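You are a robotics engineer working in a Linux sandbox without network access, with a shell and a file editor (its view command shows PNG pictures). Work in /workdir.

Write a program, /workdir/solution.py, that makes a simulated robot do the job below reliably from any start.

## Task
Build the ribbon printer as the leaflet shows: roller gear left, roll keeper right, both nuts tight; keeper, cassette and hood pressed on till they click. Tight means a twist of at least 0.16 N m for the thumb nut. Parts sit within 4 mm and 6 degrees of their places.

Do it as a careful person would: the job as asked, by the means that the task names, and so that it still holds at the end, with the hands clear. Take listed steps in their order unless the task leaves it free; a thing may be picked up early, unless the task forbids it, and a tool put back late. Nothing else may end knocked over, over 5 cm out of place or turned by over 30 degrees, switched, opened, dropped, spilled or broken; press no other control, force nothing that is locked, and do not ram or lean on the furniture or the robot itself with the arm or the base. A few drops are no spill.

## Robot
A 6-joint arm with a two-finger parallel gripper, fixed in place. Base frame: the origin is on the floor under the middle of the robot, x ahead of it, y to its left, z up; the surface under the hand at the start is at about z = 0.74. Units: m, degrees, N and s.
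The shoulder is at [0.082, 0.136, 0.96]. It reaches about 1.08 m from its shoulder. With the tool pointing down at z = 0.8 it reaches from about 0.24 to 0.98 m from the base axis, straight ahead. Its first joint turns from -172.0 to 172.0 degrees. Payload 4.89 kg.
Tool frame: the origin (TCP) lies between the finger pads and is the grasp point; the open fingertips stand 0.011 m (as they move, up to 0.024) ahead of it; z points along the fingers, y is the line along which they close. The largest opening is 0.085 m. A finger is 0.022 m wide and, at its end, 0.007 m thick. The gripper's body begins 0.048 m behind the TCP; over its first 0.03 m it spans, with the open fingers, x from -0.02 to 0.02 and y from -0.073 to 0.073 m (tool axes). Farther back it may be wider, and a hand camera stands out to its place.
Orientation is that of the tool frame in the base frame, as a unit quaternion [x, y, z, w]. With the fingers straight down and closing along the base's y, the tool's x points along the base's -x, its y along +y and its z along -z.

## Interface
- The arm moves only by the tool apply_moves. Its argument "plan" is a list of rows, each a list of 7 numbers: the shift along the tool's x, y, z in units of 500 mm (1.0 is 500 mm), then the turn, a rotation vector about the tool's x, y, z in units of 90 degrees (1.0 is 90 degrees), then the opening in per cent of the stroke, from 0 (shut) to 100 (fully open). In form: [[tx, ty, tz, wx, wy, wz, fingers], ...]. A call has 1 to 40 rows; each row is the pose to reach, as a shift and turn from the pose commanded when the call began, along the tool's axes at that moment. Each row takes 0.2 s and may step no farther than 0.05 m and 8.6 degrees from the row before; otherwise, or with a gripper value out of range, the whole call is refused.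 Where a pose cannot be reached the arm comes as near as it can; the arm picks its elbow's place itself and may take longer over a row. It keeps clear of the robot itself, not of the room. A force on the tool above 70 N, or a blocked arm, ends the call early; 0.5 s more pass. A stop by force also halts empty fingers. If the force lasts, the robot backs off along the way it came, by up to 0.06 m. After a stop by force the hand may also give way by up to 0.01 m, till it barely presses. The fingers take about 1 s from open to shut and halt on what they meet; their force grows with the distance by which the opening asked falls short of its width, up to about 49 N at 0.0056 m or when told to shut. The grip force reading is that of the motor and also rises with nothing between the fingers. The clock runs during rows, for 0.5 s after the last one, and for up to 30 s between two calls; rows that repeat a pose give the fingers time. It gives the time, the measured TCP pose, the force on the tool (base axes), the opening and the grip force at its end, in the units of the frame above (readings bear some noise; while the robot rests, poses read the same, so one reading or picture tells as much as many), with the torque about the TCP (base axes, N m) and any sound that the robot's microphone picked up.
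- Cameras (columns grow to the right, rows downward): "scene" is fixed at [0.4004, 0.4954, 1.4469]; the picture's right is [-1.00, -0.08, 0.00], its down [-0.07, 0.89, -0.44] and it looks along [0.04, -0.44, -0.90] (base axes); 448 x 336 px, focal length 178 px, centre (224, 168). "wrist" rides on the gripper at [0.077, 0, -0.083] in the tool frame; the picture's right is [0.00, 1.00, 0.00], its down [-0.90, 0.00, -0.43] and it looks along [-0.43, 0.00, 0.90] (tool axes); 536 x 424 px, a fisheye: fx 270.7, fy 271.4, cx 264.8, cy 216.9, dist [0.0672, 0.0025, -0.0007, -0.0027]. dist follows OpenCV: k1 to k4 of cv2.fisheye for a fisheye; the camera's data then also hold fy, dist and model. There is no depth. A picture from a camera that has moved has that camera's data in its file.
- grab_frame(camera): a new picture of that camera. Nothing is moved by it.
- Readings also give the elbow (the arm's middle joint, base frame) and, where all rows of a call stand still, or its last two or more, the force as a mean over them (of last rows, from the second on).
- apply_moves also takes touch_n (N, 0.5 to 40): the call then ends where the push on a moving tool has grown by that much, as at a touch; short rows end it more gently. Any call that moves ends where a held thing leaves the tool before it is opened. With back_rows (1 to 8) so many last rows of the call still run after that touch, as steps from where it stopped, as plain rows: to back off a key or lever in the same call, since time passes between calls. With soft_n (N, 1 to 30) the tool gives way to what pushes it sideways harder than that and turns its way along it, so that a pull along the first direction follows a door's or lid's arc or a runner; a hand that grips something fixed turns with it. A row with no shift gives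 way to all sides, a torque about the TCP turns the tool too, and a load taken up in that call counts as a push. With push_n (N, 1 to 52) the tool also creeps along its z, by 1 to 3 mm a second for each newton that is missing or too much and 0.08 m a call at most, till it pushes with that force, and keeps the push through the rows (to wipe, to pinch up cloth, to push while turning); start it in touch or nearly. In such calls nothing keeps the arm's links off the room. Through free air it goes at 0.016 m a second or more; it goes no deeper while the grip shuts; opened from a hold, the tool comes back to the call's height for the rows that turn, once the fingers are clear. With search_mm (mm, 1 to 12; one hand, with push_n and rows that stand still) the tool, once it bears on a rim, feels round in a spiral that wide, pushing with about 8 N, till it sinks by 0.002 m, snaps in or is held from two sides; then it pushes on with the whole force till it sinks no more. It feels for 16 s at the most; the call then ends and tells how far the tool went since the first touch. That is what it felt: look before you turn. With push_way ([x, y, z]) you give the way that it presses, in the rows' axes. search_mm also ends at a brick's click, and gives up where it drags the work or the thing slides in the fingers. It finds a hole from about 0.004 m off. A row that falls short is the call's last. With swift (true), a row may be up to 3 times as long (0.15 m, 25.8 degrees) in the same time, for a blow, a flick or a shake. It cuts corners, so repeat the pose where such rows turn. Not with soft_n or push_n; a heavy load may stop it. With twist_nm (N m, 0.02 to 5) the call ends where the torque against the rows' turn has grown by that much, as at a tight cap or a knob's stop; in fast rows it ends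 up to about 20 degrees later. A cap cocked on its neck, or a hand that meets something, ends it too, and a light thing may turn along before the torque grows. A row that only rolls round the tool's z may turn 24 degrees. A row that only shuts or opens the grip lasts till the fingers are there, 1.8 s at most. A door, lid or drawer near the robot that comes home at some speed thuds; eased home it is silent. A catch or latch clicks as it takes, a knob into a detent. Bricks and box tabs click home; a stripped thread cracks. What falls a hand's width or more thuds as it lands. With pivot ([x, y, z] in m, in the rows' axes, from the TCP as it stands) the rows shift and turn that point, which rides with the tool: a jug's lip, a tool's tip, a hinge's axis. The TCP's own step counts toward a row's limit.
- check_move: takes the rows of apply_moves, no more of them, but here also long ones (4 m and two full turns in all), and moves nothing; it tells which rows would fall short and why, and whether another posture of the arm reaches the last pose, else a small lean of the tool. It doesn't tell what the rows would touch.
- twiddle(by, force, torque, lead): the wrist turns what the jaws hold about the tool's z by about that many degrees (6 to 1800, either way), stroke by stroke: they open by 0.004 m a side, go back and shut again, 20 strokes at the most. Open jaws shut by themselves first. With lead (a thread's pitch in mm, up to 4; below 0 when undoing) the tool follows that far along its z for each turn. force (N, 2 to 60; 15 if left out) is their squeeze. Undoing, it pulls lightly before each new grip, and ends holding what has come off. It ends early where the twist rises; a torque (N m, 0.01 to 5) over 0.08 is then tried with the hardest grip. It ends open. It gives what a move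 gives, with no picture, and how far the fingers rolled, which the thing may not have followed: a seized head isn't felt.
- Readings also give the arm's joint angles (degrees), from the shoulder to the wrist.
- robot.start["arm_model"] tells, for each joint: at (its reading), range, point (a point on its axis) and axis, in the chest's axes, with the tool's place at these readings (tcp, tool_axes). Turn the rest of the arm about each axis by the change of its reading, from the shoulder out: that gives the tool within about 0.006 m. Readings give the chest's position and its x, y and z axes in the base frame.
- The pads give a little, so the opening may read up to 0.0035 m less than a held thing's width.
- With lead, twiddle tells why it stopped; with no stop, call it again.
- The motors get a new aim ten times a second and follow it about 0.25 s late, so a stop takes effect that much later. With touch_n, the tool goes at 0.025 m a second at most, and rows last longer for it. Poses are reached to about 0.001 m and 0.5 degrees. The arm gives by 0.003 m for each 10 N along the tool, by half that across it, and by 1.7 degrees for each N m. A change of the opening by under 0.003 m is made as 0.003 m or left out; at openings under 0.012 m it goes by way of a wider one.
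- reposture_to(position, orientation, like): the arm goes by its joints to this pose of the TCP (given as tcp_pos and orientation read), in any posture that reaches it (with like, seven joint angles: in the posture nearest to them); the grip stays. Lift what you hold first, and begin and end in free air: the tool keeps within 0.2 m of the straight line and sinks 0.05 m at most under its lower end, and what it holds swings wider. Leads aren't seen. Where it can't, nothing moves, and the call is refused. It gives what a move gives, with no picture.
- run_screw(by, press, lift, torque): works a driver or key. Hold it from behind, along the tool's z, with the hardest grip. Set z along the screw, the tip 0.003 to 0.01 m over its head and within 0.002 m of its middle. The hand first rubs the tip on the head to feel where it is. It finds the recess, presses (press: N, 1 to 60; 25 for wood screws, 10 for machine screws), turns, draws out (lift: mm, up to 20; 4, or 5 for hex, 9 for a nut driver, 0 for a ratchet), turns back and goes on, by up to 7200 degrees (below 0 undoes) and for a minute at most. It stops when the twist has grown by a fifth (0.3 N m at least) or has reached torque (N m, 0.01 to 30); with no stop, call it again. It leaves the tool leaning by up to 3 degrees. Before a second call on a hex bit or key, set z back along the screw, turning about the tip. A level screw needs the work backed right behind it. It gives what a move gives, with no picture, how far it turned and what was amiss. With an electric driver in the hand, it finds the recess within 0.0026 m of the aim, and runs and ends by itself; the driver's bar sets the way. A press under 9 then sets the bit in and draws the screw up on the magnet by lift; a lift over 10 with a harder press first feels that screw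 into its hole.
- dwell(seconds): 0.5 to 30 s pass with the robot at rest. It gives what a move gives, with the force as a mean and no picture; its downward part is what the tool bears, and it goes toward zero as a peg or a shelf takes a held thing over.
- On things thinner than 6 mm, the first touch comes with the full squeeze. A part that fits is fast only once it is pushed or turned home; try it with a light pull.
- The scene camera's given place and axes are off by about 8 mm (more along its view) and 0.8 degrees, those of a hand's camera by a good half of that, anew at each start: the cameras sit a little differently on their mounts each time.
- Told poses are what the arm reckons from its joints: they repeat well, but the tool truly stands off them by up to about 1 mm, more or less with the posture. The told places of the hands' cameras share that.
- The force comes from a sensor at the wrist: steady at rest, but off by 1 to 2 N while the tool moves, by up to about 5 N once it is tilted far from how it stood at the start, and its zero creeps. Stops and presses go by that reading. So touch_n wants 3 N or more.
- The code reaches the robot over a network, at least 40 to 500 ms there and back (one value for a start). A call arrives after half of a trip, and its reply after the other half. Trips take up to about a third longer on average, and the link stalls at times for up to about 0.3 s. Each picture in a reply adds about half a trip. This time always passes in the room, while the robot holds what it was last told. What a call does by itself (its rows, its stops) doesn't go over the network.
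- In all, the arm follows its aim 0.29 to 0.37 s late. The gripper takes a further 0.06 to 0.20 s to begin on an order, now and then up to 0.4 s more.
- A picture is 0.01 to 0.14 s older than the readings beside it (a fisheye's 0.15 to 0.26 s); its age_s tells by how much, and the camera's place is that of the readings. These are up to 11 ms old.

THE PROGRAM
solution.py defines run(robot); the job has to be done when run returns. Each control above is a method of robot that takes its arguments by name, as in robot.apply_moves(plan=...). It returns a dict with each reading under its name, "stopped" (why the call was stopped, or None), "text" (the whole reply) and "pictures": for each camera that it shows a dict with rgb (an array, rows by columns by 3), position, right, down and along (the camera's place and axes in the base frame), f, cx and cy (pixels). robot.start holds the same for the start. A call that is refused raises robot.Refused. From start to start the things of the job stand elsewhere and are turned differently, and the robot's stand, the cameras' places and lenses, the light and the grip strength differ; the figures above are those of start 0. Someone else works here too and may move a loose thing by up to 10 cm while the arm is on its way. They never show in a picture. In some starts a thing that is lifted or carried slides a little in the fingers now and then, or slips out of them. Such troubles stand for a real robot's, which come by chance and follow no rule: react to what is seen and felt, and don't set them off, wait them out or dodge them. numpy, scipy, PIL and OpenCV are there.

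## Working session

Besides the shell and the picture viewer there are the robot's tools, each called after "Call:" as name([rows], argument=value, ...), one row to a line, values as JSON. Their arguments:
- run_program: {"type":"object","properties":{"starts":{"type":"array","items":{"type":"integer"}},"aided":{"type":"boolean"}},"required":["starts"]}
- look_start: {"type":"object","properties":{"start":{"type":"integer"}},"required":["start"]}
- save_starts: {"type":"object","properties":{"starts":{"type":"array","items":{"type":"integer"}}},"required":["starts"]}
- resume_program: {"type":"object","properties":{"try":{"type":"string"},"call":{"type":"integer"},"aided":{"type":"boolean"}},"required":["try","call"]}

Start 0 reads:
t: 0.0
tcp_pos: [0.6428, 0.0408, 0.998]
orientation: [0.0, 1.0, 0.0, 0.0]
ft_force: [0.0, 0.0, 0.0]
wrist_torque: [0.0, 0.0, 0.0]
gripper_width: 0.0852
gripper_force: 0.0
joint angles: [-9.2, 13.6, 0.0, 96.2, 109.9, 90.0, -9.2]
elbow: [0.1599, -0.0091, 1.3729]
chest position: [-0.0, -0.0002, 0.9599]
chest axes: [[1.0, 0.0, 0.0], [0.0, 1.0, 0.0], [0.0, 0.0, 1.0]]
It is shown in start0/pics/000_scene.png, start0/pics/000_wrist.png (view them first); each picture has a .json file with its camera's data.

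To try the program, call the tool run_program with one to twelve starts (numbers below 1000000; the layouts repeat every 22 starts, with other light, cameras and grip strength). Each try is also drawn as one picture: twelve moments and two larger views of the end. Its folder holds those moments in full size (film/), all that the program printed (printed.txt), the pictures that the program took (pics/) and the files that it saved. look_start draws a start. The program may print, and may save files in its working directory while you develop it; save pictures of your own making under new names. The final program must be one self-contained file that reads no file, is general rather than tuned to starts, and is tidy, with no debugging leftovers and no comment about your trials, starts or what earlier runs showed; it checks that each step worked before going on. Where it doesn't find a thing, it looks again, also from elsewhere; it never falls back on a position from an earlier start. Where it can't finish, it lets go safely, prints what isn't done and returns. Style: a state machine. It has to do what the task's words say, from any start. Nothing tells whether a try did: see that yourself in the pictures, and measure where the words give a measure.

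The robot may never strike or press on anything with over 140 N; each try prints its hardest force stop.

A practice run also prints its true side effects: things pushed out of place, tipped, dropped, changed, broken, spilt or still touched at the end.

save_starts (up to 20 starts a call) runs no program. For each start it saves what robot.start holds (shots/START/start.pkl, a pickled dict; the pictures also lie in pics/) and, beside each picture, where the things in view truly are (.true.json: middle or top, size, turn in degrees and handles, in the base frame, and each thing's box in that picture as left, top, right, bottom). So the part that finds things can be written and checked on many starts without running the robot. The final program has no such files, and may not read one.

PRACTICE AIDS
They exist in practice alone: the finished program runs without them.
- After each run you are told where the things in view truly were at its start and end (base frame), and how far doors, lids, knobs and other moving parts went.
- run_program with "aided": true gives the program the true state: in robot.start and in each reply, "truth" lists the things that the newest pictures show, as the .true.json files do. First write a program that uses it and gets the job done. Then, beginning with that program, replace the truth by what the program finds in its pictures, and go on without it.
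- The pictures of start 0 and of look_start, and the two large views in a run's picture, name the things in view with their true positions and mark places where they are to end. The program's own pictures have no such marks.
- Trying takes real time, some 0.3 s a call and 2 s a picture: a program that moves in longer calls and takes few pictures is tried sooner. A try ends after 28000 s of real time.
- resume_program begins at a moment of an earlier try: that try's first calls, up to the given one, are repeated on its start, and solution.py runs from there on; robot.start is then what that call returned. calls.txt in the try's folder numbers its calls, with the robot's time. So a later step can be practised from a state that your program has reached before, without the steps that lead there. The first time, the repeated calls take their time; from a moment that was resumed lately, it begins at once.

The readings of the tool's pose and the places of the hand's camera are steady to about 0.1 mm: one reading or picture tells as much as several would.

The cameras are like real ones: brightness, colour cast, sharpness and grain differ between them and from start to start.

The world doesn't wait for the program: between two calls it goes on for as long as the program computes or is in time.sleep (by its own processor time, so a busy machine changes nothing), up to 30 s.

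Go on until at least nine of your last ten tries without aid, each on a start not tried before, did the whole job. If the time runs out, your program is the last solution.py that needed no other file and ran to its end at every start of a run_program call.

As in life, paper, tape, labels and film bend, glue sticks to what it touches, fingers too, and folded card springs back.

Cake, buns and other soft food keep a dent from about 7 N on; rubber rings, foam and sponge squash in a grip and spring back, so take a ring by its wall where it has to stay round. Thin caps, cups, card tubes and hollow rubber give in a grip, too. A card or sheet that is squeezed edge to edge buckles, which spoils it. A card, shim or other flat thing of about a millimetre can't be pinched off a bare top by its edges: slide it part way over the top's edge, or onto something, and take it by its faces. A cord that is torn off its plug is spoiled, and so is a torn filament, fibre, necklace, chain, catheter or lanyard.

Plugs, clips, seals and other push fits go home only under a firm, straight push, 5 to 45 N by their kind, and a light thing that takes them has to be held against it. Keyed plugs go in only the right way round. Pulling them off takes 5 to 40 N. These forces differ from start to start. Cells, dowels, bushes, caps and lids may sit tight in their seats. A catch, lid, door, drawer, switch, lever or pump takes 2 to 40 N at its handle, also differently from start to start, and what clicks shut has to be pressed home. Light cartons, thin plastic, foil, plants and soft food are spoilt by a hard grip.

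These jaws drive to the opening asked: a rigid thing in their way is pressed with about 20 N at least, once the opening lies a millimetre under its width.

```bash
cd /workdir; ls -laR . | head -60; cat start0/pics/*.json; nproc; free -g; python3 -c "import cv2, scipy, numpy, sys; print(cv2.__version__, scipy.__version__, numpy.__version__, sys.version)"
```

```text
.:
total 16
drwxr-xr-x  4 agent agent 4096 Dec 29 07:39 .
drwxr-xr-x 22 root  root  4096 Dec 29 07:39 ..
drwxr-xr-x  2 agent agent 4096 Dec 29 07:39 pics
drwxr-xr-x  3 agent agent 4096 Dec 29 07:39 start0

./pics:
total 8
drwxr-xr-x 2 agent agent 4096 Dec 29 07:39 .
drwxr-xr-x 4 agent agent 4096 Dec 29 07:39 ..

./start0:
total 12
drwxr-xr-x 3 agent agent 4096 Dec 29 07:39 .
drwxr-xr-x 4 agent agent 4096 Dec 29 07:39 ..
drwxr-xr-x 2 agent agent 4096 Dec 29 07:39 pics

./start0/pics:
total 560
drwxr-xr-x 2 agent agent   4096 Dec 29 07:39 .
drwxr-xr-x 3 agent agent   4096 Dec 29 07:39 ..
-rw-r--r-- 1 agent agent    199 Jan  1  1970 000_scene.json
-rw-r--r-- 1 agent agent 247240 Jan  1  1970 000_scene.png
-rw-r--r-- 1 agent agent    271 Jan  1  1970 000_wrist.json
-rw-r--r-- 1 agent agent 305653 Jan  1  1970 000_wrist.png
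{"position": [0.4004, 0.4954, 1.4469], "right": [-0.9967, -0.0811, 0.0], "down": [-0.0727, 0.8929, -0.4444], "along": [0.0361, -0.4429, -0.8958], "f": 178.3, "cx": 224.0, "cy": 168.0, "age_s": 0.023}{"position": [0.565, 0.0409, 1.0809], "right": [0.0013, 1.0, -0.001], "down": [0.9027, -0.0007, 0.4301], "along": [0.4301, -0.0015, -0.9027], "f": 270.7, "cx": 264.8, "cy": 216.9, "fy": 271.4, "dist": [0.0672, 0.0025, -0.0007, -0.0027], "model": "fisheye", "age_s": 0.17}2
               total        used        free      shared  buff/cache   available
Mem:               3           0           3           0           0           3
Swap:              0           0           0
4.12.0 1.16.1 2.3.5 3.13.15 (main, Aug  5 2026, 12:25:43) [GCC 15.3.0]
```

View /workdir/start0/pics/000_scene.png

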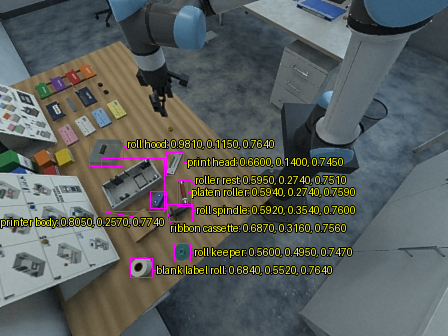

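View /workdir/start0/pics/000_wrist.png

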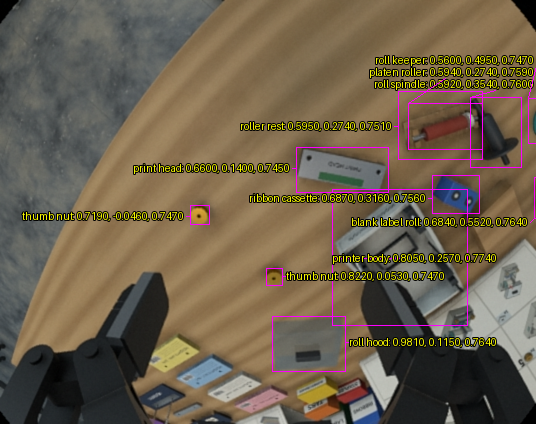

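Call:
save_starts(starts=[0,1,2,3,4,5,6,7,8,9,10,11,12,13,14,15,16,17,18,19])

```text
shots/0: start.pkl, pics/000_scene.true.json, pics/000_wrist.true.json
shots/1: start.pkl, pics/000_scene.true.json, pics/000_wrist.true.json
shots/2: start.pkl, pics/000_scene.true.json, pics/000_wrist.true.json
shots/3: start.pkl, pics/000_scene.true.json, pics/000_wrist.true.json
shots/4: start.pkl, pics/000_scene.true.json, pics/000_wrist.true.json
shots/5: start.pkl, pics/000_scene.true.json, pics/000_wrist.true.json
shots/6: start.pkl, pics/000_scene.true.json, pics/000_wrist.true.json
shots/7: start.pkl, pics/000_scene.true.json, pics/000_wrist.true.json
shots/8: start.pkl, pics/000_scene.true.json, pics/000_wrist.true.json
shots/9: start.pkl, pics/000_scene.true.json, pics/000_wrist.true.json
shots/10: start.pkl, pics/000_scene.true.json, pics/000_wrist.true.json
shots/11: start.pkl, pics/000_scene.true.json, pics/000_wrist.true.json
shots/12: start.pkl, pics/000_scene.true.json, pics/000_wrist.true.json
shots/13: start.pkl, pics/000_scene.true.json, pics/000_wrist.true.json
shots/14: start.pkl, pics/000_scene.true.json, pics/000_wrist.true.json
shots/15: start.pkl, pics/000_scene.true.json, pics/000_wrist.true.json
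shots/16: start.pkl, pics/000_scene.true.json, pics/000_wrist.true.json
shots/17: start.pkl, pics/000_scene.true.json, pics/000_wrist.true.json
shots/18: start.pkl, pics/000_scene.true.json, pics/000_wrist.true.json
shots/19: start.pkl, pics/000_scene.true.json, pics/000_wrist.true.json
```

Call:
look_start(start=1)

```text
t: 0.0
tcp_pos: [0.2248, 0.4973, 1.0576]
orientation: [0.0, 1.0, 0.0, 0.001]
ft_force: [0.0, 0.0, 0.0]
wrist_torque: [0.0, 0.0, 0.0]
gripper_width: 0.0851
gripper_force: 0.0
joint angles: [56.9, 3.2, 0.0, 99.3, 102.5, 90.0, 56.9]
elbow: [0.0669, 0.0241, 1.384]
chest position: [-0.0001, -0.0, 0.96]
chest axes: [[1.0, 0.0, 0.0], [0.0, 1.0, 0.0], [0.0, 0.0, 1.0]]
pictures: runs/002_start1/pics/000_scene.png, runs/002_start1/pics/000_wrist.png
```

```bash
cd /workdir; ls -R shots/0 runs; cat shots/0/pics/000_scene.true.json; echo; cat shots/0/pics/000_wrist.true.json; python3 -c "
import pickle
d=pickle.load(open('shots/0/start.pkl','rb'))
for k,v in d.items():
    if k!='pictures': print(k, v)
    else:
        for c,p in v.items(): print(c, {a:(b if a!='rgb' else b.shape) for a,b in p.items()})
"
```

```text
runs:
002_start1

runs/002_start1:
pics

runs/002_start1/pics:
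000_scene.json
000_scene.png
000_wrist.json
000_wrist.png

shots/0:
pics
start.pkl

shots/0/pics:
000_scene.json
000_scene.png
000_scene.true.json
000_wrist.json
000_wrist.png
000_wrist.true.json
{"time_s": 0.0, "things": [{"name": "printer body", "centre": [0.805, 0.257, 0.774], "size": [0.12, 0.21, 0.068], "yaw": -47.0, "tilt": 0, "foot_top_z": [0.74, 0.808], "box": [101, 158, 164, 211]}, {"name": "roll spindle", "centre": [0.592, 0.354, 0.76], "size": [0.058, 0.058, 0.104], "yaw": 136.0, "tilt": 107, "foot_top_z": [0.707, 0.812], "box": [167, 204, 192, 221]}, {"name": "blank label roll", "centre": [0.684, 0.552, 0.764], "size": [0.054, 0.054, 0.049], "yaw": -153.0, "tilt": 0, "foot_top_z": [0.74, 0.789], "box": [130, 258, 152, 277]}, {"name": "platen roller", "centre": [0.594, 0.274, 0.759], "size": [0.104, 0.019, 0.019], "yaw": -69.0, "tilt": 9, "foot_top_z": [0.748, 0.77], "box": [179, 180, 187, 204]}, {"name": "print head", "centre": [0.66, 0.14, 0.745], "size": [0.112, 0.036, 0.011], "yaw": -100.0, "tilt": 0, "foot_top_z": [0.74, 0.751], "box": [166, 152, 183, 175]}, {"name": "roll keeper", "centre": [0.56, 0.495, 0.747], "size": [0.058, 0.058, 0.014], "yaw": -99.0, "tilt": 0, "foot_top_z": [0.74, 0.754], "box": [174, 243, 190, 261]}, {"name": "ribbon cassette", "centre": [0.687, 0.316, 0.756], "size": [0.056, 0.032, 0.032], "yaw": 73.0, "tilt": 0, "foot_top_z": [0.74, 0.772], "box": [150, 191, 166, 208]}, {"name": "roll hood", "centre": [0.981, 0.115, 0.764], "size": [0.12, 0.109, 0.049], "yaw": -87.0, "tilt": 0, "foot_top_z": [0.74, 0.789], "box": [89, 139, 123, 166]}, {"name": "thumb nut", "centre": [0.822, 0.053, 0.747], "size": [0.023, 0.023, 0.015], "yaw": -63.0, "tilt": 0, "foot_top_z": [0.74, 0.755]}, {"name": "thumb nut", "centre": [0.719, -0.046, 0.747],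 "size": [0.023, 0.023, 0.015], "yaw": -93.0, "tilt": 0, "foot_top_z": [0.74, 0.755]}, {"name": "roller rest", "centre": [0.595, 0.274, 0.751], "size": [0.108, 0.04, 0.022], "yaw": -69.0, "tilt": 0, "foot_top_z": [0.74, 0.762], "box": [177, 180, 191, 206]}]}
{"time_s": 0.0, "things": [{"name": "printer body", "centre": [0.805, 0.257, 0.774], "size": [0.12, 0.21, 0.068], "yaw": -47.0, "tilt": 0, "foot_top_z": [0.74, 0.808], "box": [332, 189, 467, 325]}, {"name": "roll spindle", "centre": [0.592, 0.354, 0.76], "size": [0.058, 0.058, 0.104], "yaw": 136.0, "tilt": 107, "foot_top_z": [0.707, 0.812], "box": [470, 97, 521, 167]}, {"name": "blank label roll", "centre": [0.684, 0.552, 0.764], "size": [0.054, 0.054, 0.049], "yaw": -153.0, "tilt": 0, "foot_top_z": [0.74, 0.789], "box": [534, 177, 573, 218]}, {"name": "platen roller", "centre": [0.594, 0.274, 0.759], "size": [0.104, 0.019, 0.019], "yaw": -69.0, "tilt": 9, "foot_top_z": [0.748, 0.77], "box": [408, 103, 482, 149]}, {"name": "print head", "centre": [0.66, 0.14, 0.745], "size": [0.112, 0.036, 0.011], "yaw": -100.0, "tilt": 0, "foot_top_z": [0.74, 0.751], "box": [296, 147, 388, 192]}, {"name": "roll keeper", "centre": [0.56, 0.495, 0.747], "size": [0.058, 0.058, 0.014], "yaw": -99.0, "tilt": 0, "foot_top_z": [0.74, 0.754], "box": [528, 98, 559, 143]}, {"name": "ribbon cassette", "centre": [0.687, 0.316, 0.756], "size": [0.056, 0.032, 0.032], "yaw": 73.0, "tilt": 0, "foot_top_z": [0.74, 0.772], "box": [432, 175, 479, 213]}, {"name": "roll hood", "centre": [0.981, 0.115, 0.764], "size": [0.12, 0.109, 0.049], "yaw": -87.0, "tilt": 0, "foot_top_z": [0.74, 0.789], "box": [272, 316, 345, 371]}, {"name": "thumb nut", "centre": [0.822, 0.053, 0.747], "size": [0.023, 0.023, 0.015], "yaw": -63.0, "tilt": 0, "foot_top_z": [0.74, 0.755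], "box": [266, 268, 282, 285]}, {"name": "thumb nut", "centre": [0.719, -0.046, 0.747], "size": [0.023, 0.023, 0.015], "yaw": -93.0, "tilt": 0, "foot_top_z": [0.74, 0.755], "box": [190, 205, 209, 224]}, {"name": "roller rest", "centre": [0.595, 0.274, 0.751], "size": [0.108, 0.04, 0.022], "yaw": -69.0, "tilt": 0, "foot_top_z": [0.74, 0.762], "box": [398, 91, 482, 159]}]}stopped None
text t: 0.0
tcp_pos: [0.6428, 0.0408, 0.998]
orientation: [0.0, 1.0, 0.0, 0.0]
ft_force: [0.0, 0.0, 0.0]
wrist_torque: [0.0, 0.0, 0.0]
gripper_width: 0.0852
gripper_force: 0.0
joint angles: [-9.2, 13.6, 0.0, 96.2, 109.9, 90.0, -9.2]
elbow: [0.1599, -0.0091, 1.3729]
chest position: [-0.0, -0.0002, 0.9599]
chest axes: [[1.0, 0.0, 0.0], [0.0, 1.0, 0.0], [0.0, 0.0, 1.0]]
t 0.0
tcp_pos [0.6428, 0.0408, 0.998]
orientation [0.0, 1.0, 0.0, 0.0]
ft_force [0.0, 0.0, 0.0]
wrist_torque [0.0, 0.0, 0.0]
gripper_width 0.0852
gripper_force 0.0
joint angles [-9.2, 13.6, 0.0, 96.2, 109.9, 90.0, -9.2]
elbow [0.1599, -0.0091, 1.3729]
chest position [-0.0, -0.0002, 0.9599]
chest axes [[1.0, 0.0, 0.0], [0.0, 1.0, 0.0], [0.0, 0.0, 1.0]]
scene {'position': array([0.4004, 0.4954, 1.4469]), 'right': array([-0.9967, -0.0811,  0.    ]), 'down': array([-0.0727,  0.8929, -0.4444]), 'along': array([ 0.0361, -0.4429, -0.8958]), 'f': 178.3, 'cx': 224.0, 'cy': 168.0, 'age_s': 0.023, 'rgb': (336, 448, 3)}
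wrist {'position': array([0.565 , 0.0409, 1.0809]), 'right': array([ 0.0013,  1.    , -0.001 ]), 'down': array([ 9.027e-01, -7.000e-04,  4.301e-01]), 'along': array([ 0.4301, -0.0015, -0.9027]), 'f': 270.7, 'cx': 264.8, 'cy': 216.9, 'fy': 271.4, 'dist': array([ 0.0672,  0.0025, -0.0007, -0.0027]), 'model': 'fisheye', 'age_s': 0.17, 'rgb': (424, 536, 3)}
arm_model {'at': [-9.23, 13.61, 0.0, 96.25, 109.86, 90.01, -9.24], 'range': [[-170.0, 170.0], [-95.0, 112.0], [0.0, 0.0], [2.0, 164.0], [-66.0, 273.0], [-170.0, 170.0], [-175.0, 175.0]], 'point': [[0.06, 0.0, 0.0], [0.0821, 0.1362, 0.0], [0.0821, 0.1362, 0.0], [0.1598, -0.0091, 0.4131], [0.5238, -0.0683, 0.2799], [0.5441, 0.0571, 0.2799], [0.6428, 0.041, 0.1799]], 'axis': [[0.0, 0.0, 1.0], [0.1604, 0.9871, 0.0], [0.0, 0.0, 0.0], [0.1604, 0.9871, 0.0], [-0.1604, -0.9871, 0.0], [-0.9871, 0.1604, -0.0001], [0.0001, -0.0002, -1.0]], 'slides': [False, False, False, False, False, False, False], 'tcp': [0.6429, 0.041, 0.0379], 'tool_axes': [[-1.0, -0.0001, -0.0001], [-0.0001, 1.0, -0.0002], [0.0001, -0.0002, -1.0]]}
```

View /workdir/runs/002_start1/pics/000_scene.png

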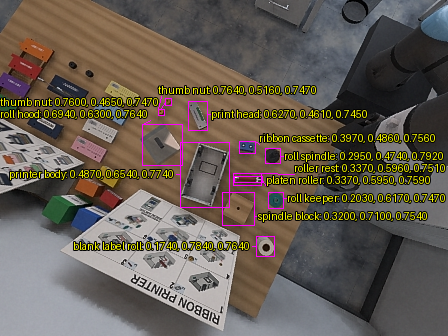

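View /workdir/runs/002_start1/pics/000_wrist.png

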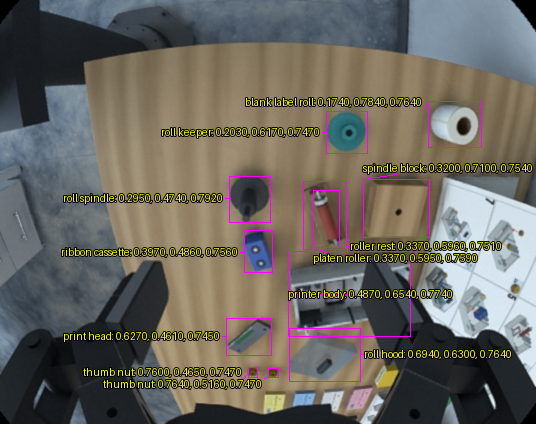

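```bash
cd /workdir; mkdir -p tools out; cat > tools/list.py <<'E'
import json,glob,pickle,sys
for s in range(22):
    try: d=pickle.load(open(f'shots/{s}/start.pkl','rb'))
    except: continue
    th={}
    for c in ('scene','wrist'):
        for t in json.load(open(f'shots/{s}/pics/000_{c}.true.json'))['things']:
            th[(t['name'],tuple(t['centre']))]=t
    print('start',s,'tcp',d['tcp_pos'],'scenecam',d['pictures']['scene']['position'],d['pictures']['scene']['f'], 'sh',d['arm_model']['point'][1], d['chest position'])
    for k in sorted(th):
        t=th[k]; print('   %-16s'%t['name'],t['centre'],t['size'],t['yaw'],t['tilt'])
E
python3 tools/list.py | head -90
```

```text
start 0 tcp [0.6428, 0.0408, 0.998] scenecam [0.4004 0.4954 1.4469] 178.3 sh [0.0821, 0.1362, 0.0] [-0.0, -0.0002, 0.9599]
   blank label roll [0.684, 0.552, 0.764] [0.054, 0.054, 0.049] -153.0 0
   platen roller    [0.594, 0.274, 0.759] [0.104, 0.019, 0.019] -69.0 9
   print head       [0.66, 0.14, 0.745] [0.112, 0.036, 0.011] -100.0 0
   printer body     [0.805, 0.257, 0.774] [0.12, 0.21, 0.068] -47.0 0
   ribbon cassette  [0.687, 0.316, 0.756] [0.056, 0.032, 0.032] 73.0 0
   roll hood        [0.981, 0.115, 0.764] [0.12, 0.109, 0.049] -87.0 0
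   roll keeper      [0.56, 0.495, 0.747] [0.058, 0.058, 0.014] -99.0 0
   roll spindle     [0.592, 0.354, 0.76] [0.058, 0.058, 0.104] 136.0 107
   roller rest      [0.595, 0.274, 0.751] [0.108, 0.04, 0.022] -69.0 0
   thumb nut        [0.719, -0.046, 0.747] [0.023, 0.023, 0.015] -93.0 0
   thumb nut        [0.822, 0.053, 0.747] [0.023, 0.023, 0.015] -63.0 0
start 1 tcp [0.2248, 0.4973, 1.0576] scenecam [0.4004 0.6493 1.4458] 179.1 sh [-0.0556, 0.0754, 0.0] [-0.0001, -0.0, 0.96]
   blank label roll [0.174, 0.784, 0.764] [0.054, 0.054, 0.049] -39.0 0
   platen roller    [0.337, 0.595, 0.759] [0.104, 0.019, 0.019] 23.0 9
   print head       [0.627, 0.461, 0.745] [0.112, 0.036, 0.011] 142.0 0
   printer body     [0.487, 0.654, 0.774] [0.12, 0.21, 0.068] 9.0 0
   ribbon cassette  [0.397, 0.486, 0.756] [0.056, 0.032, 0.032] 17.0 0
   roll hood        [0.694, 0.63, 0.764] [0.12, 0.109, 0.049] 153.0 0
   roll keeper      [0.203, 0.617, 0.747] [0.058, 0.058, 0.014] 125.0 0
   roll spindle     [0.295, 0.474, 0.792] [0.058, 0.058, 0.104] 135.0 0
   roller rest      [0.337, 0.596, 0.751] [0.108, 0.04, 0.022] 23.0 0
   spindle block    [0.32, 0.71, 0.754] [0.09, 0.09, 0.028] 0.0 0
   thumb nut        [0.76, 0.465, 0.747] [0.023, 0.023, 0.015] -164.0 0
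   thumb nut        [0.764, 0.516, 0.747] [0.023, 0.023, 0.015] -41.0 0
start 2 tcp [0.4397, 0.4471, 1.0689] scenecam [0.2247 0.6486 1.2871] 150.1 sh [-0.022, 0.111, 0.0] [0.0, 0.0, 0.9599]
   blank label roll [0.2, 0.67, 0.764] [0.054, 0.054, 0.049] -54.0 0
   platen roller    [0.32, 0.489, 0.759] [0.104, 0.019, 0.019] -29.0 9
   print head       [0.843, 0.664, 0.745] [0.112, 0.036, 0.011] -61.0 0
   printer body     [0.508, 0.478, 0.774] [0.12, 0.21, 0.068] 9.0 0
   ribbon cassette  [0.648, 0.332, 0.756] [0.056, 0.032, 0.032] -100.0 0
   roll hood        [0.676, 0.628, 0.764] [0.12, 0.109, 0.049] -78.0 0
   roll keeper      [0.2, 0.509, 0.747] [0.058, 0.058, 0.014] 90.0 0
   roll spindle     [0.549, 0.667, 0.792] [0.058, 0.058, 0.104] 107.0 0
   roller rest      [0.32, 0.489, 0.751] [0.108, 0.04, 0.022] -29.0 0
   spindle block    [0.37, 0.66, 0.754] [0.09, 0.09, 0.028] 0.0 0
   thumb nut        [0.722, 0.396, 0.747] [0.023, 0.023, 0.015] 55.0 0
   thumb nut        [0.852, 0.527, 0.747] [0.023, 0.023, 0.015] -91.0 0
start 3 tcp [0.6059, -0.185, 1.0169] scenecam [0.3998 0.4932 1.4483] 177.9 sh [0.1335, 0.1168, 0.0] [0.0, -0.0, 0.9603]
   blank label roll [0.892, 0.223, 0.764] [0.054, 0.054, 0.049] -178.0 0
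   platen roller    [0.638, 0.078, 0.759] [0.104, 0.019, 0.019] -111.0 9
   print head       [0.484, -0.234, 0.745] [0.112, 0.036, 0.011] -132.0 0
   printer body     [0.629, -0.074, 0.774] [0.12, 0.21, 0.068] 84.0 0
   receipt wad      [0.622, -0.54, 0.746] [0.13, 0.055, 0.012] -92.0 0
   ribbon cassette  [0.823, -0.405, 0.756] [0.056, 0.032, 0.032] 166.0 0
   roll hood        [0.803, -0.224, 0.764] [0.12, 0.109, 0.049] -89.0 0
   roll keeper      [0.685, 0.25, 0.747] [0.058, 0.058, 0.014] 107.0 0
   roll spindle     [0.878, 0.073, 0.77] [0.058, 0.058, 0.104] -82.0 87
   roller rest      [0.638, 0.077, 0.751] [0.108, 0.04, 0.022] -111.0 0
   spindle block    [0.76, 0.092, 0.754] [0.09, 0.09, 0.028] -85.0 0
   thumb nut        [0.651, -0.225, 0.747] [0.023, 0.023, 0.015] 56.0 0
   thumb nut        [0.821, -0.324, 0.747] [0.023, 0.023, 0.015] 161.0 0
start 4 tcp [0.3097, 0.4856, 1.065] scenecam [0.2234 0.6467 1.2868] 195.8 sh [-0.0435, 0.0912, 0.0] [0.0, 0.0002, 0.9601]
   blank label roll [0.202, 0.491, 0.764] [0.054, 0.054, 0.049] 138.0 0
   platen roller    [0.363, 0.534, 0.759] [0.104, 0.019, 0.019] 35.0 9
   print head       [0.618, 0.376, 0.745] [0.112, 0.036, 0.011] -83.0 0
   printer body     [0.534, 0.627, 0.774] [0.12, 0.21, 0.068] -2.0 0
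   ribbon cassette  [0.758, 0.514, 0.756] [0.056, 0.032, 0.032] -93.0 0
   roll hood        [0.7, 0.664, 0.764] [0.12, 0.109, 0.049] -5.0 0
   roll keeper      [0.212, 0.586, 0.747] [0.058, 0.058, 0.014] -16.0 0
   roll spindle     [0.245, 0.676, 0.792] [0.058, 0.058, 0.104] 101.0 0
   roller rest      [0.363, 0.534, 0.751] [0.108, 0.04, 0.022] 35.0 0
   spindle block    [0.37, 0.66, 0.754] [0.09, 0.09, 0.028] 0.0 0
   thumb nut        [0.677, 0.573, 0.747] [0.023, 0.023, 0.015] -172.0 0
   thumb nut        [0.808, 0.557, 0.747] [0.023, 0.023, 0.015] 23.0 0
start 5 tcp [0.3654, -0.284, 1.0834] scenecam [ 0.0589 -0.647   1.2912] 206.1 sh [0.1815, 0.0654, 0.0] [0.0001, 0.0, 0.9599]
   blank label roll [0.731, 0.28, 0.764] [0.054, 0.054, 0.049] -34.0 0
   platen roller    [0.632, 0.067, 0.759] [0.104, 0.019, 0.019] -38.0 9
   print head       [0.588, -0.007, 0.745] [0.112, 0.036, 0.011] 162.0 0
   printer body     [0.824, -0.012, 0.774] [0.12, 0.21, 0.068] -37.0 0
   ribbon cassette  [1.066, -0.227, 0.756] [0.056, 0.032, 0.032] -91.0 0
   roll hood        [0.961, -0.104, 0.764] [0.12, 0.109, 0.049] -48.0 0
   roll keeper      [0.587, 0.217, 0.747] [0.058, 0.058, 0.014] -140.0 0
   roll spindle     [0.813, 0.246, 0.776] [0.058, 0.058, 0.104] 79.0 73
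   thumb nut        [0.663, -0.314, 0.747] [0.023, 0.023, 0.015] 120.0 0
   thumb nut        [0.877, -0.257, 0.747] [0.023, 0.023, 0.015] -63.0 0
start 6 tcp [0.2754, 0.4812, 1.05] scenecam [0.4006 0.5019 1.446 ] 189.2 sh [-0.0475, 0.0865, 0.0] [0.0001, 0.0, 0.96]
   blank label roll [0.294, 0.795, 0.764] [0.054, 0.054, 0.049] -56.0 0
   platen roller    [0.398, 0.512, 0.759] [0.104, 0.019, 0.019] -12.0 9
   print head       [0.599, 0.436, 0.745] [0.112, 0.036, 0.011] 50.0 0
   printer body     [0.573, 0.629, 0.774] [0.12, 0.21, 0.068] -21.0 0
   ribbon cassette  [0.77, 0.442, 0.756] [0.056, 0.032, 0.032] 162.0 0
   roll hood        [0.851, 0.626, 0.764] [0.12, 0.109, 0.049] -96.0 0
   roll keeper      [0.264, 0.55, 0.747] [0.058, 0.058, 0.014] 171.0 0
   roll spindle     [0.272, 0.653, 0.792] [0.058, 0.058, 0.104] 82.0 0
   roller rest      [0.398, 0.513, 0.751] [0.108, 0.04, 0.022] -12.0 0
   spindle block    [0.42, 0.66, 0.754] [0.09, 0.09, 0.028] 0.0 0
   thumb nut        [0.731, 0.593, 0.747] [0.023, 0.023, 0.015] -45.0 0
   thumb nut        [0.818, 0.513, 0.747] [0.023, 0.023, 0.015] 166.0 0
start 7 tcp [0.5271, 0.1898, 1.0008] scenecam [0.2256 0.6445 1.2851] 171.7 sh [0.0438, 0.137, 0.0] [-0.0, 0.0002, 0.9599]Traceback (most recent call last):
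  File "/workdir/tools/list.py", line 11, in <module>
    t=th[k]; print('   %-16s'%t['name'],t['centre'],t['size'],t['yaw'],t['tilt'])
             ~~~~~^^^^^^^^^^^^^^^^^^^^^^^^^^^^^^^^^^^^^^^^^^^^^^^^^^^^^^^^^^^^^^^
BrokenPipeError: [Errno 32] Broken pipe
```

Call:
save_starts(starts=[20,21,22,23,44])

```text
shots/20: start.pkl, pics/000_scene.true.json, pics/000_wrist.true.json
shots/21: start.pkl, pics/000_scene.true.json, pics/000_wrist.true.json
shots/22: start.pkl, pics/000_scene.true.json, pics/000_wrist.true.json
shots/23: start.pkl, pics/000_scene.true.json, pics/000_wrist.true.json
shots/44: start.pkl, pics/000_scene.true.json, pics/000_wrist.true.json
```

```bash
cd /workdir; python3 - <<'E'
import json,glob,pickle,sys,numpy as np
for s in list(range(24))+[44]:
    d=pickle.load(open(f'shots/{s}/start.pkl','rb'))
    th={}
    for c in ('scene','wrist'):
        for t in json.load(open(f'shots/{s}/pics/000_{c}.true.json'))['things']:
            th[(t['name'],tuple(t['centre']))]=t
    o='%2d tcp %s '%(s,np.round(d['tcp_pos'],2))
    ab={'printer body':'B','roll spindle':'S','blank label roll':'L','platen roller':'P','print head':'H','roll keeper':'K','ribbon cassette':'C','roll hood':'D','thumb nut':'N','spindle block':'b'}
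    for k in sorted(th):
        t=th[k]
        if t['name']=='roller rest': continue
        o+=' %s(%.2f,%.2f%s%s)'%(ab.get(t['name'],t['name']),t['centre'][0],t['centre'][1],(',y%d'%t['yaw']) if t['name'] in('printer body',) else '',(',t%d z%.3f'%(t['tilt'],t['centre'][2])) if (t['tilt'] and t['name']!='platen roller') else '')
    print(o)
sz={}
for f in glob.glob('shots/*/pics/*.true.json'):
    for t in json.load(open(f))['things']:
        sz.setdefault(t['name'],set()).add((tuple(t['size']),t['centre'][2],t['tilt']))
for k,v in sz.items(): print(k,v)
import cv2
for c,n in (('scene',0),('wrist',1)):
  for part in range(2):
    ims=[cv2.imread(f'shots/{s}/pics/000_{c}.png') for s in range(part*12,part*12+12)]
    for i,im in enumerate(ims): cv2.putText(im,str(part*12+i),(5,20),0,0.7,(0,255,255),2)
    cv2.imwrite(f'out/m_{c}{part}.png',np.vstack([np.hstack(ims[r*4:r*4+4]) for r in range(3)]))
E
```

```text
 0 tcp [0.64 0.04 1.  ]  L(0.68,0.55) P(0.59,0.27) H(0.66,0.14) B(0.81,0.26,y-47) C(0.69,0.32) D(0.98,0.12) K(0.56,0.49) S(0.59,0.35,t107 z0.760) N(0.72,-0.05) N(0.82,0.05)
 1 tcp [0.22 0.5  1.06]  L(0.17,0.78) P(0.34,0.59) H(0.63,0.46) B(0.49,0.65,y9) C(0.40,0.49) D(0.69,0.63) K(0.20,0.62) S(0.29,0.47) b(0.32,0.71) N(0.76,0.47) N(0.76,0.52)
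 2 tcp [0.44 0.45 1.07]  L(0.20,0.67) P(0.32,0.49) H(0.84,0.66) B(0.51,0.48,y9) C(0.65,0.33) D(0.68,0.63) K(0.20,0.51) S(0.55,0.67) b(0.37,0.66) N(0.72,0.40) N(0.85,0.53)
 3 tcp [ 0.61 -0.18  1.02]  L(0.89,0.22) P(0.64,0.08) H(0.48,-0.23) B(0.63,-0.07,y84) receipt wad(0.62,-0.54) C(0.82,-0.41) D(0.80,-0.22) K(0.69,0.25) S(0.88,0.07,t87 z0.770) b(0.76,0.09) N(0.65,-0.23) N(0.82,-0.32)
 4 tcp [0.31 0.49 1.06]  L(0.20,0.49) P(0.36,0.53) H(0.62,0.38) B(0.53,0.63,y-2) C(0.76,0.51) D(0.70,0.66) K(0.21,0.59) S(0.24,0.68) b(0.37,0.66) N(0.68,0.57) N(0.81,0.56)
 5 tcp [ 0.37 -0.28  1.08]  L(0.73,0.28) P(0.63,0.07) H(0.59,-0.01) B(0.82,-0.01,y-37) C(1.07,-0.23) D(0.96,-0.10) K(0.59,0.22) S(0.81,0.25,t73 z0.776) N(0.66,-0.31) N(0.88,-0.26)
 6 tcp [0.28 0.48 1.05]  L(0.29,0.80) P(0.40,0.51) H(0.60,0.44) B(0.57,0.63,y-21) C(0.77,0.44) D(0.85,0.63) K(0.26,0.55) S(0.27,0.65) b(0.42,0.66) N(0.73,0.59) N(0.82,0.51)
 7 tcp [0.53 0.19 1.  ]  L(0.26,0.59) P(0.36,0.46) H(0.67,0.28) B(0.53,0.65,y-176) C(0.84,0.58) D(0.74,0.68) K(0.18,0.49) S(0.57,0.44) N(0.66,0.45) N(0.80,0.48)
 8 tcp [0.4  0.45 1.09]  L(0.37,0.59) P(0.43,0.49) H(0.90,0.54) B(0.65,0.38,y81) C(0.92,0.25) D(0.75,0.55) K(0.37,0.37) S(0.62,0.66,t68 z0.777) b(0.59,0.55) N(0.89,0.42)
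 9 tcp [0.55 0.22 1.04]  L(0.84,0.00) P(0.63,-0.09) H(0.55,-0.24) B(0.77,-0.31,y-95) C(0.59,-0.50) D(0.82,-0.47) K(0.68,0.05) S(0.71,-0.19) N(0.43,-0.47) N(0.59,-0.34)
10 tcp [0.54 0.01 1.1 ]  L(0.34,0.52) P(0.44,0.29) H(0.60,0.27) B(0.66,0.45,y-12) C(0.88,0.20) D(0.90,0.43) K(0.38,0.35) S(0.53,0.38) N(0.78,0.36) N(0.82,0.18)
11 tcp [0.53 0.1  1.09]  L(0.11,0.84) P(0.30,0.49) H(0.43,0.48) B(0.39,0.70,y7) C(0.54,0.51) D(0.62,0.70) K(0.06,0.72) S(0.07,0.47) N(0.65,0.57) N(0.71,0.57)
12 tcp [0.04 0.46 1.08]  L(0.36,0.67) P(0.46,0.47) H(0.86,0.56) B(0.60,0.59,y4) C(0.75,0.55) D(0.79,0.69) K(0.23,0.57) S(0.36,0.78) N(0.78,0.37) N(0.87,0.40)
13 tcp [0.44 0.43 1.05]  L(0.30,0.60) leaflet(0.52,0.80) P(0.42,0.40) H(0.68,0.38) B(0.65,0.56,y-99) C(0.84,0.48) D(0.86,0.60) K(0.28,0.44) S(0.52,0.60,t60 z0.779) b(0.43,0.56) N(0.79,0.25) N(0.83,0.31)
14 tcp [ 0.22 -0.47  1.07]  L(0.67,-0.60) P(0.40,-0.51) H(0.22,-0.87) B(0.32,-0.68,y45) C(0.22,-0.53) D(0.14,-0.95) K(0.45,-0.57) S(0.62,-0.48) N(-0.01,-0.70) N(0.12,-0.72)
15 tcp [0.53 0.19 1.03]  L(0.33,0.58) P(0.41,0.39) H(0.59,0.30) B(0.56,0.51,y5) C(0.89,0.63) D(0.71,0.42) K(0.31,0.49) S(0.28,0.71) N(0.69,0.53)
16 tcp [0.35 0.4  1.09]  L(0.23,0.80) P(0.36,0.45) H(0.46,0.39) B(0.55,0.59,y25) C(0.75,0.56) D(0.73,0.68) K(0.21,0.67) S(0.29,0.72,t107 z0.760) b(0.35,0.59) N(0.68,0.48) N(0.71,0.33)
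17 tcp [0.19 0.44 0.99]  L(0.30,0.74) P(0.42,0.52) H(0.56,0.41) B(0.57,0.57,y-1) C(0.76,0.48) D(0.76,0.63) K(0.28,0.53) S(0.43,0.44) b(0.42,0.61)
18 tcp [0.49 0.4  1.03]  L(0.34,0.61) leaflet(0.63,0.72) P(0.45,0.30) H(0.58,0.46) B(0.65,0.25,y-157) C(0.93,0.43) D(0.80,0.49) K(0.31,0.43) S(0.45,0.49) b(0.45,0.49) N(0.83,0.34)
19 tcp [ 0.41 -0.19  1.06]  L(0.85,0.14) P(0.65,0.04) H(0.47,-0.45) B(0.65,-0.15,y-101) C(0.77,-0.47) D(0.69,-0.32) K(0.62,0.20) S(0.45,-0.07) N(0.46,-0.25) N(0.56,-0.40)
20 tcp [0.46 0.32 1.  ]  L(0.23,0.67) P(0.31,0.53) H(0.66,0.53) B(0.52,0.60,y2) C(0.67,0.68) D(0.83,0.37) K(0.21,0.54) S(0.54,0.37) b(0.37,0.66) N(0.61,0.40) N(0.82,0.61)
21 tcp [0.53 0.17 1.01]  L(0.28,0.74) P(0.42,0.51) H(0.74,0.43) B(0.58,0.56,y16) C(0.52,0.38) D(0.78,0.53) K(0.30,0.37) S(0.34,0.59) N(0.71,0.32) N(0.78,0.26)
22 tcp [ 0.56 -0.01  1.09]  L(0.68,0.55) P(0.59,0.27) H(0.66,0.14) B(0.81,0.26,y-47) C(0.69,0.32) D(0.98,0.12) K(0.56,0.49) S(0.59,0.35,t107 z0.760) N(0.72,-0.05) N(0.82,0.05)
23 tcp [0.39 0.31 1.06]  L(0.17,0.78) P(0.34,0.59) H(0.63,0.46) B(0.49,0.65,y9) C(0.40,0.49) D(0.69,0.63) K(0.20,0.62) S(0.29,0.47) N(0.76,0.47) N(0.76,0.52)
44 tcp [0.57 0.03 1.04]  L(0.68,0.55) P(0.59,0.27) H(0.66,0.14) B(0.81,0.26,y-47) C(0.69,0.32) D(0.98,0.12) K(0.56,0.49) S(0.59,0.35,t107 z0.760) N(0.72,-0.05) N(0.82,0.05)
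printer body {((0.12, 0.21, 0.068), 0.774, 0)}
roll spindle {((0.058, 0.058, 0.104), 0.776, 73), ((0.058, 0.058, 0.104), 0.792, 0), ((0.058, 0.058, 0.104), 0.77, 87), ((0.058, 0.058, 0.104), 0.777, 68), ((0.058, 0.058, 0.104), 0.796, 0), ((0.058, 0.058, 0.104), 0.779, 60), ((0.058, 0.058, 0.104), 0.76, 107)}
blank label roll {((0.054, 0.054, 0.049), 0.764, 0)}
platen roller {((0.104, 0.019, 0.019), 0.759, 9)}
print head {((0.112, 0.036, 0.011), 0.745, 0)}
roll keeper {((0.058, 0.058, 0.014), 0.747, 0)}
ribbon cassette {((0.056, 0.032, 0.032), 0.756, 0)}
roll hood {((0.12, 0.109, 0.049), 0.764, 0)}
thumb nut {((0.023, 0.023, 0.015), 0.747, 0)}
roller rest {((0.108, 0.04, 0.022), 0.751, 0)}
spindle block {((0.09, 0.09, 0.028), 0.754, 0)}
receipt wad {((0.13, 0.055, 0.012), 0.746, 0)}
leaflet {((0.42, 0.193, 0.265), 0.873, 0)}
```

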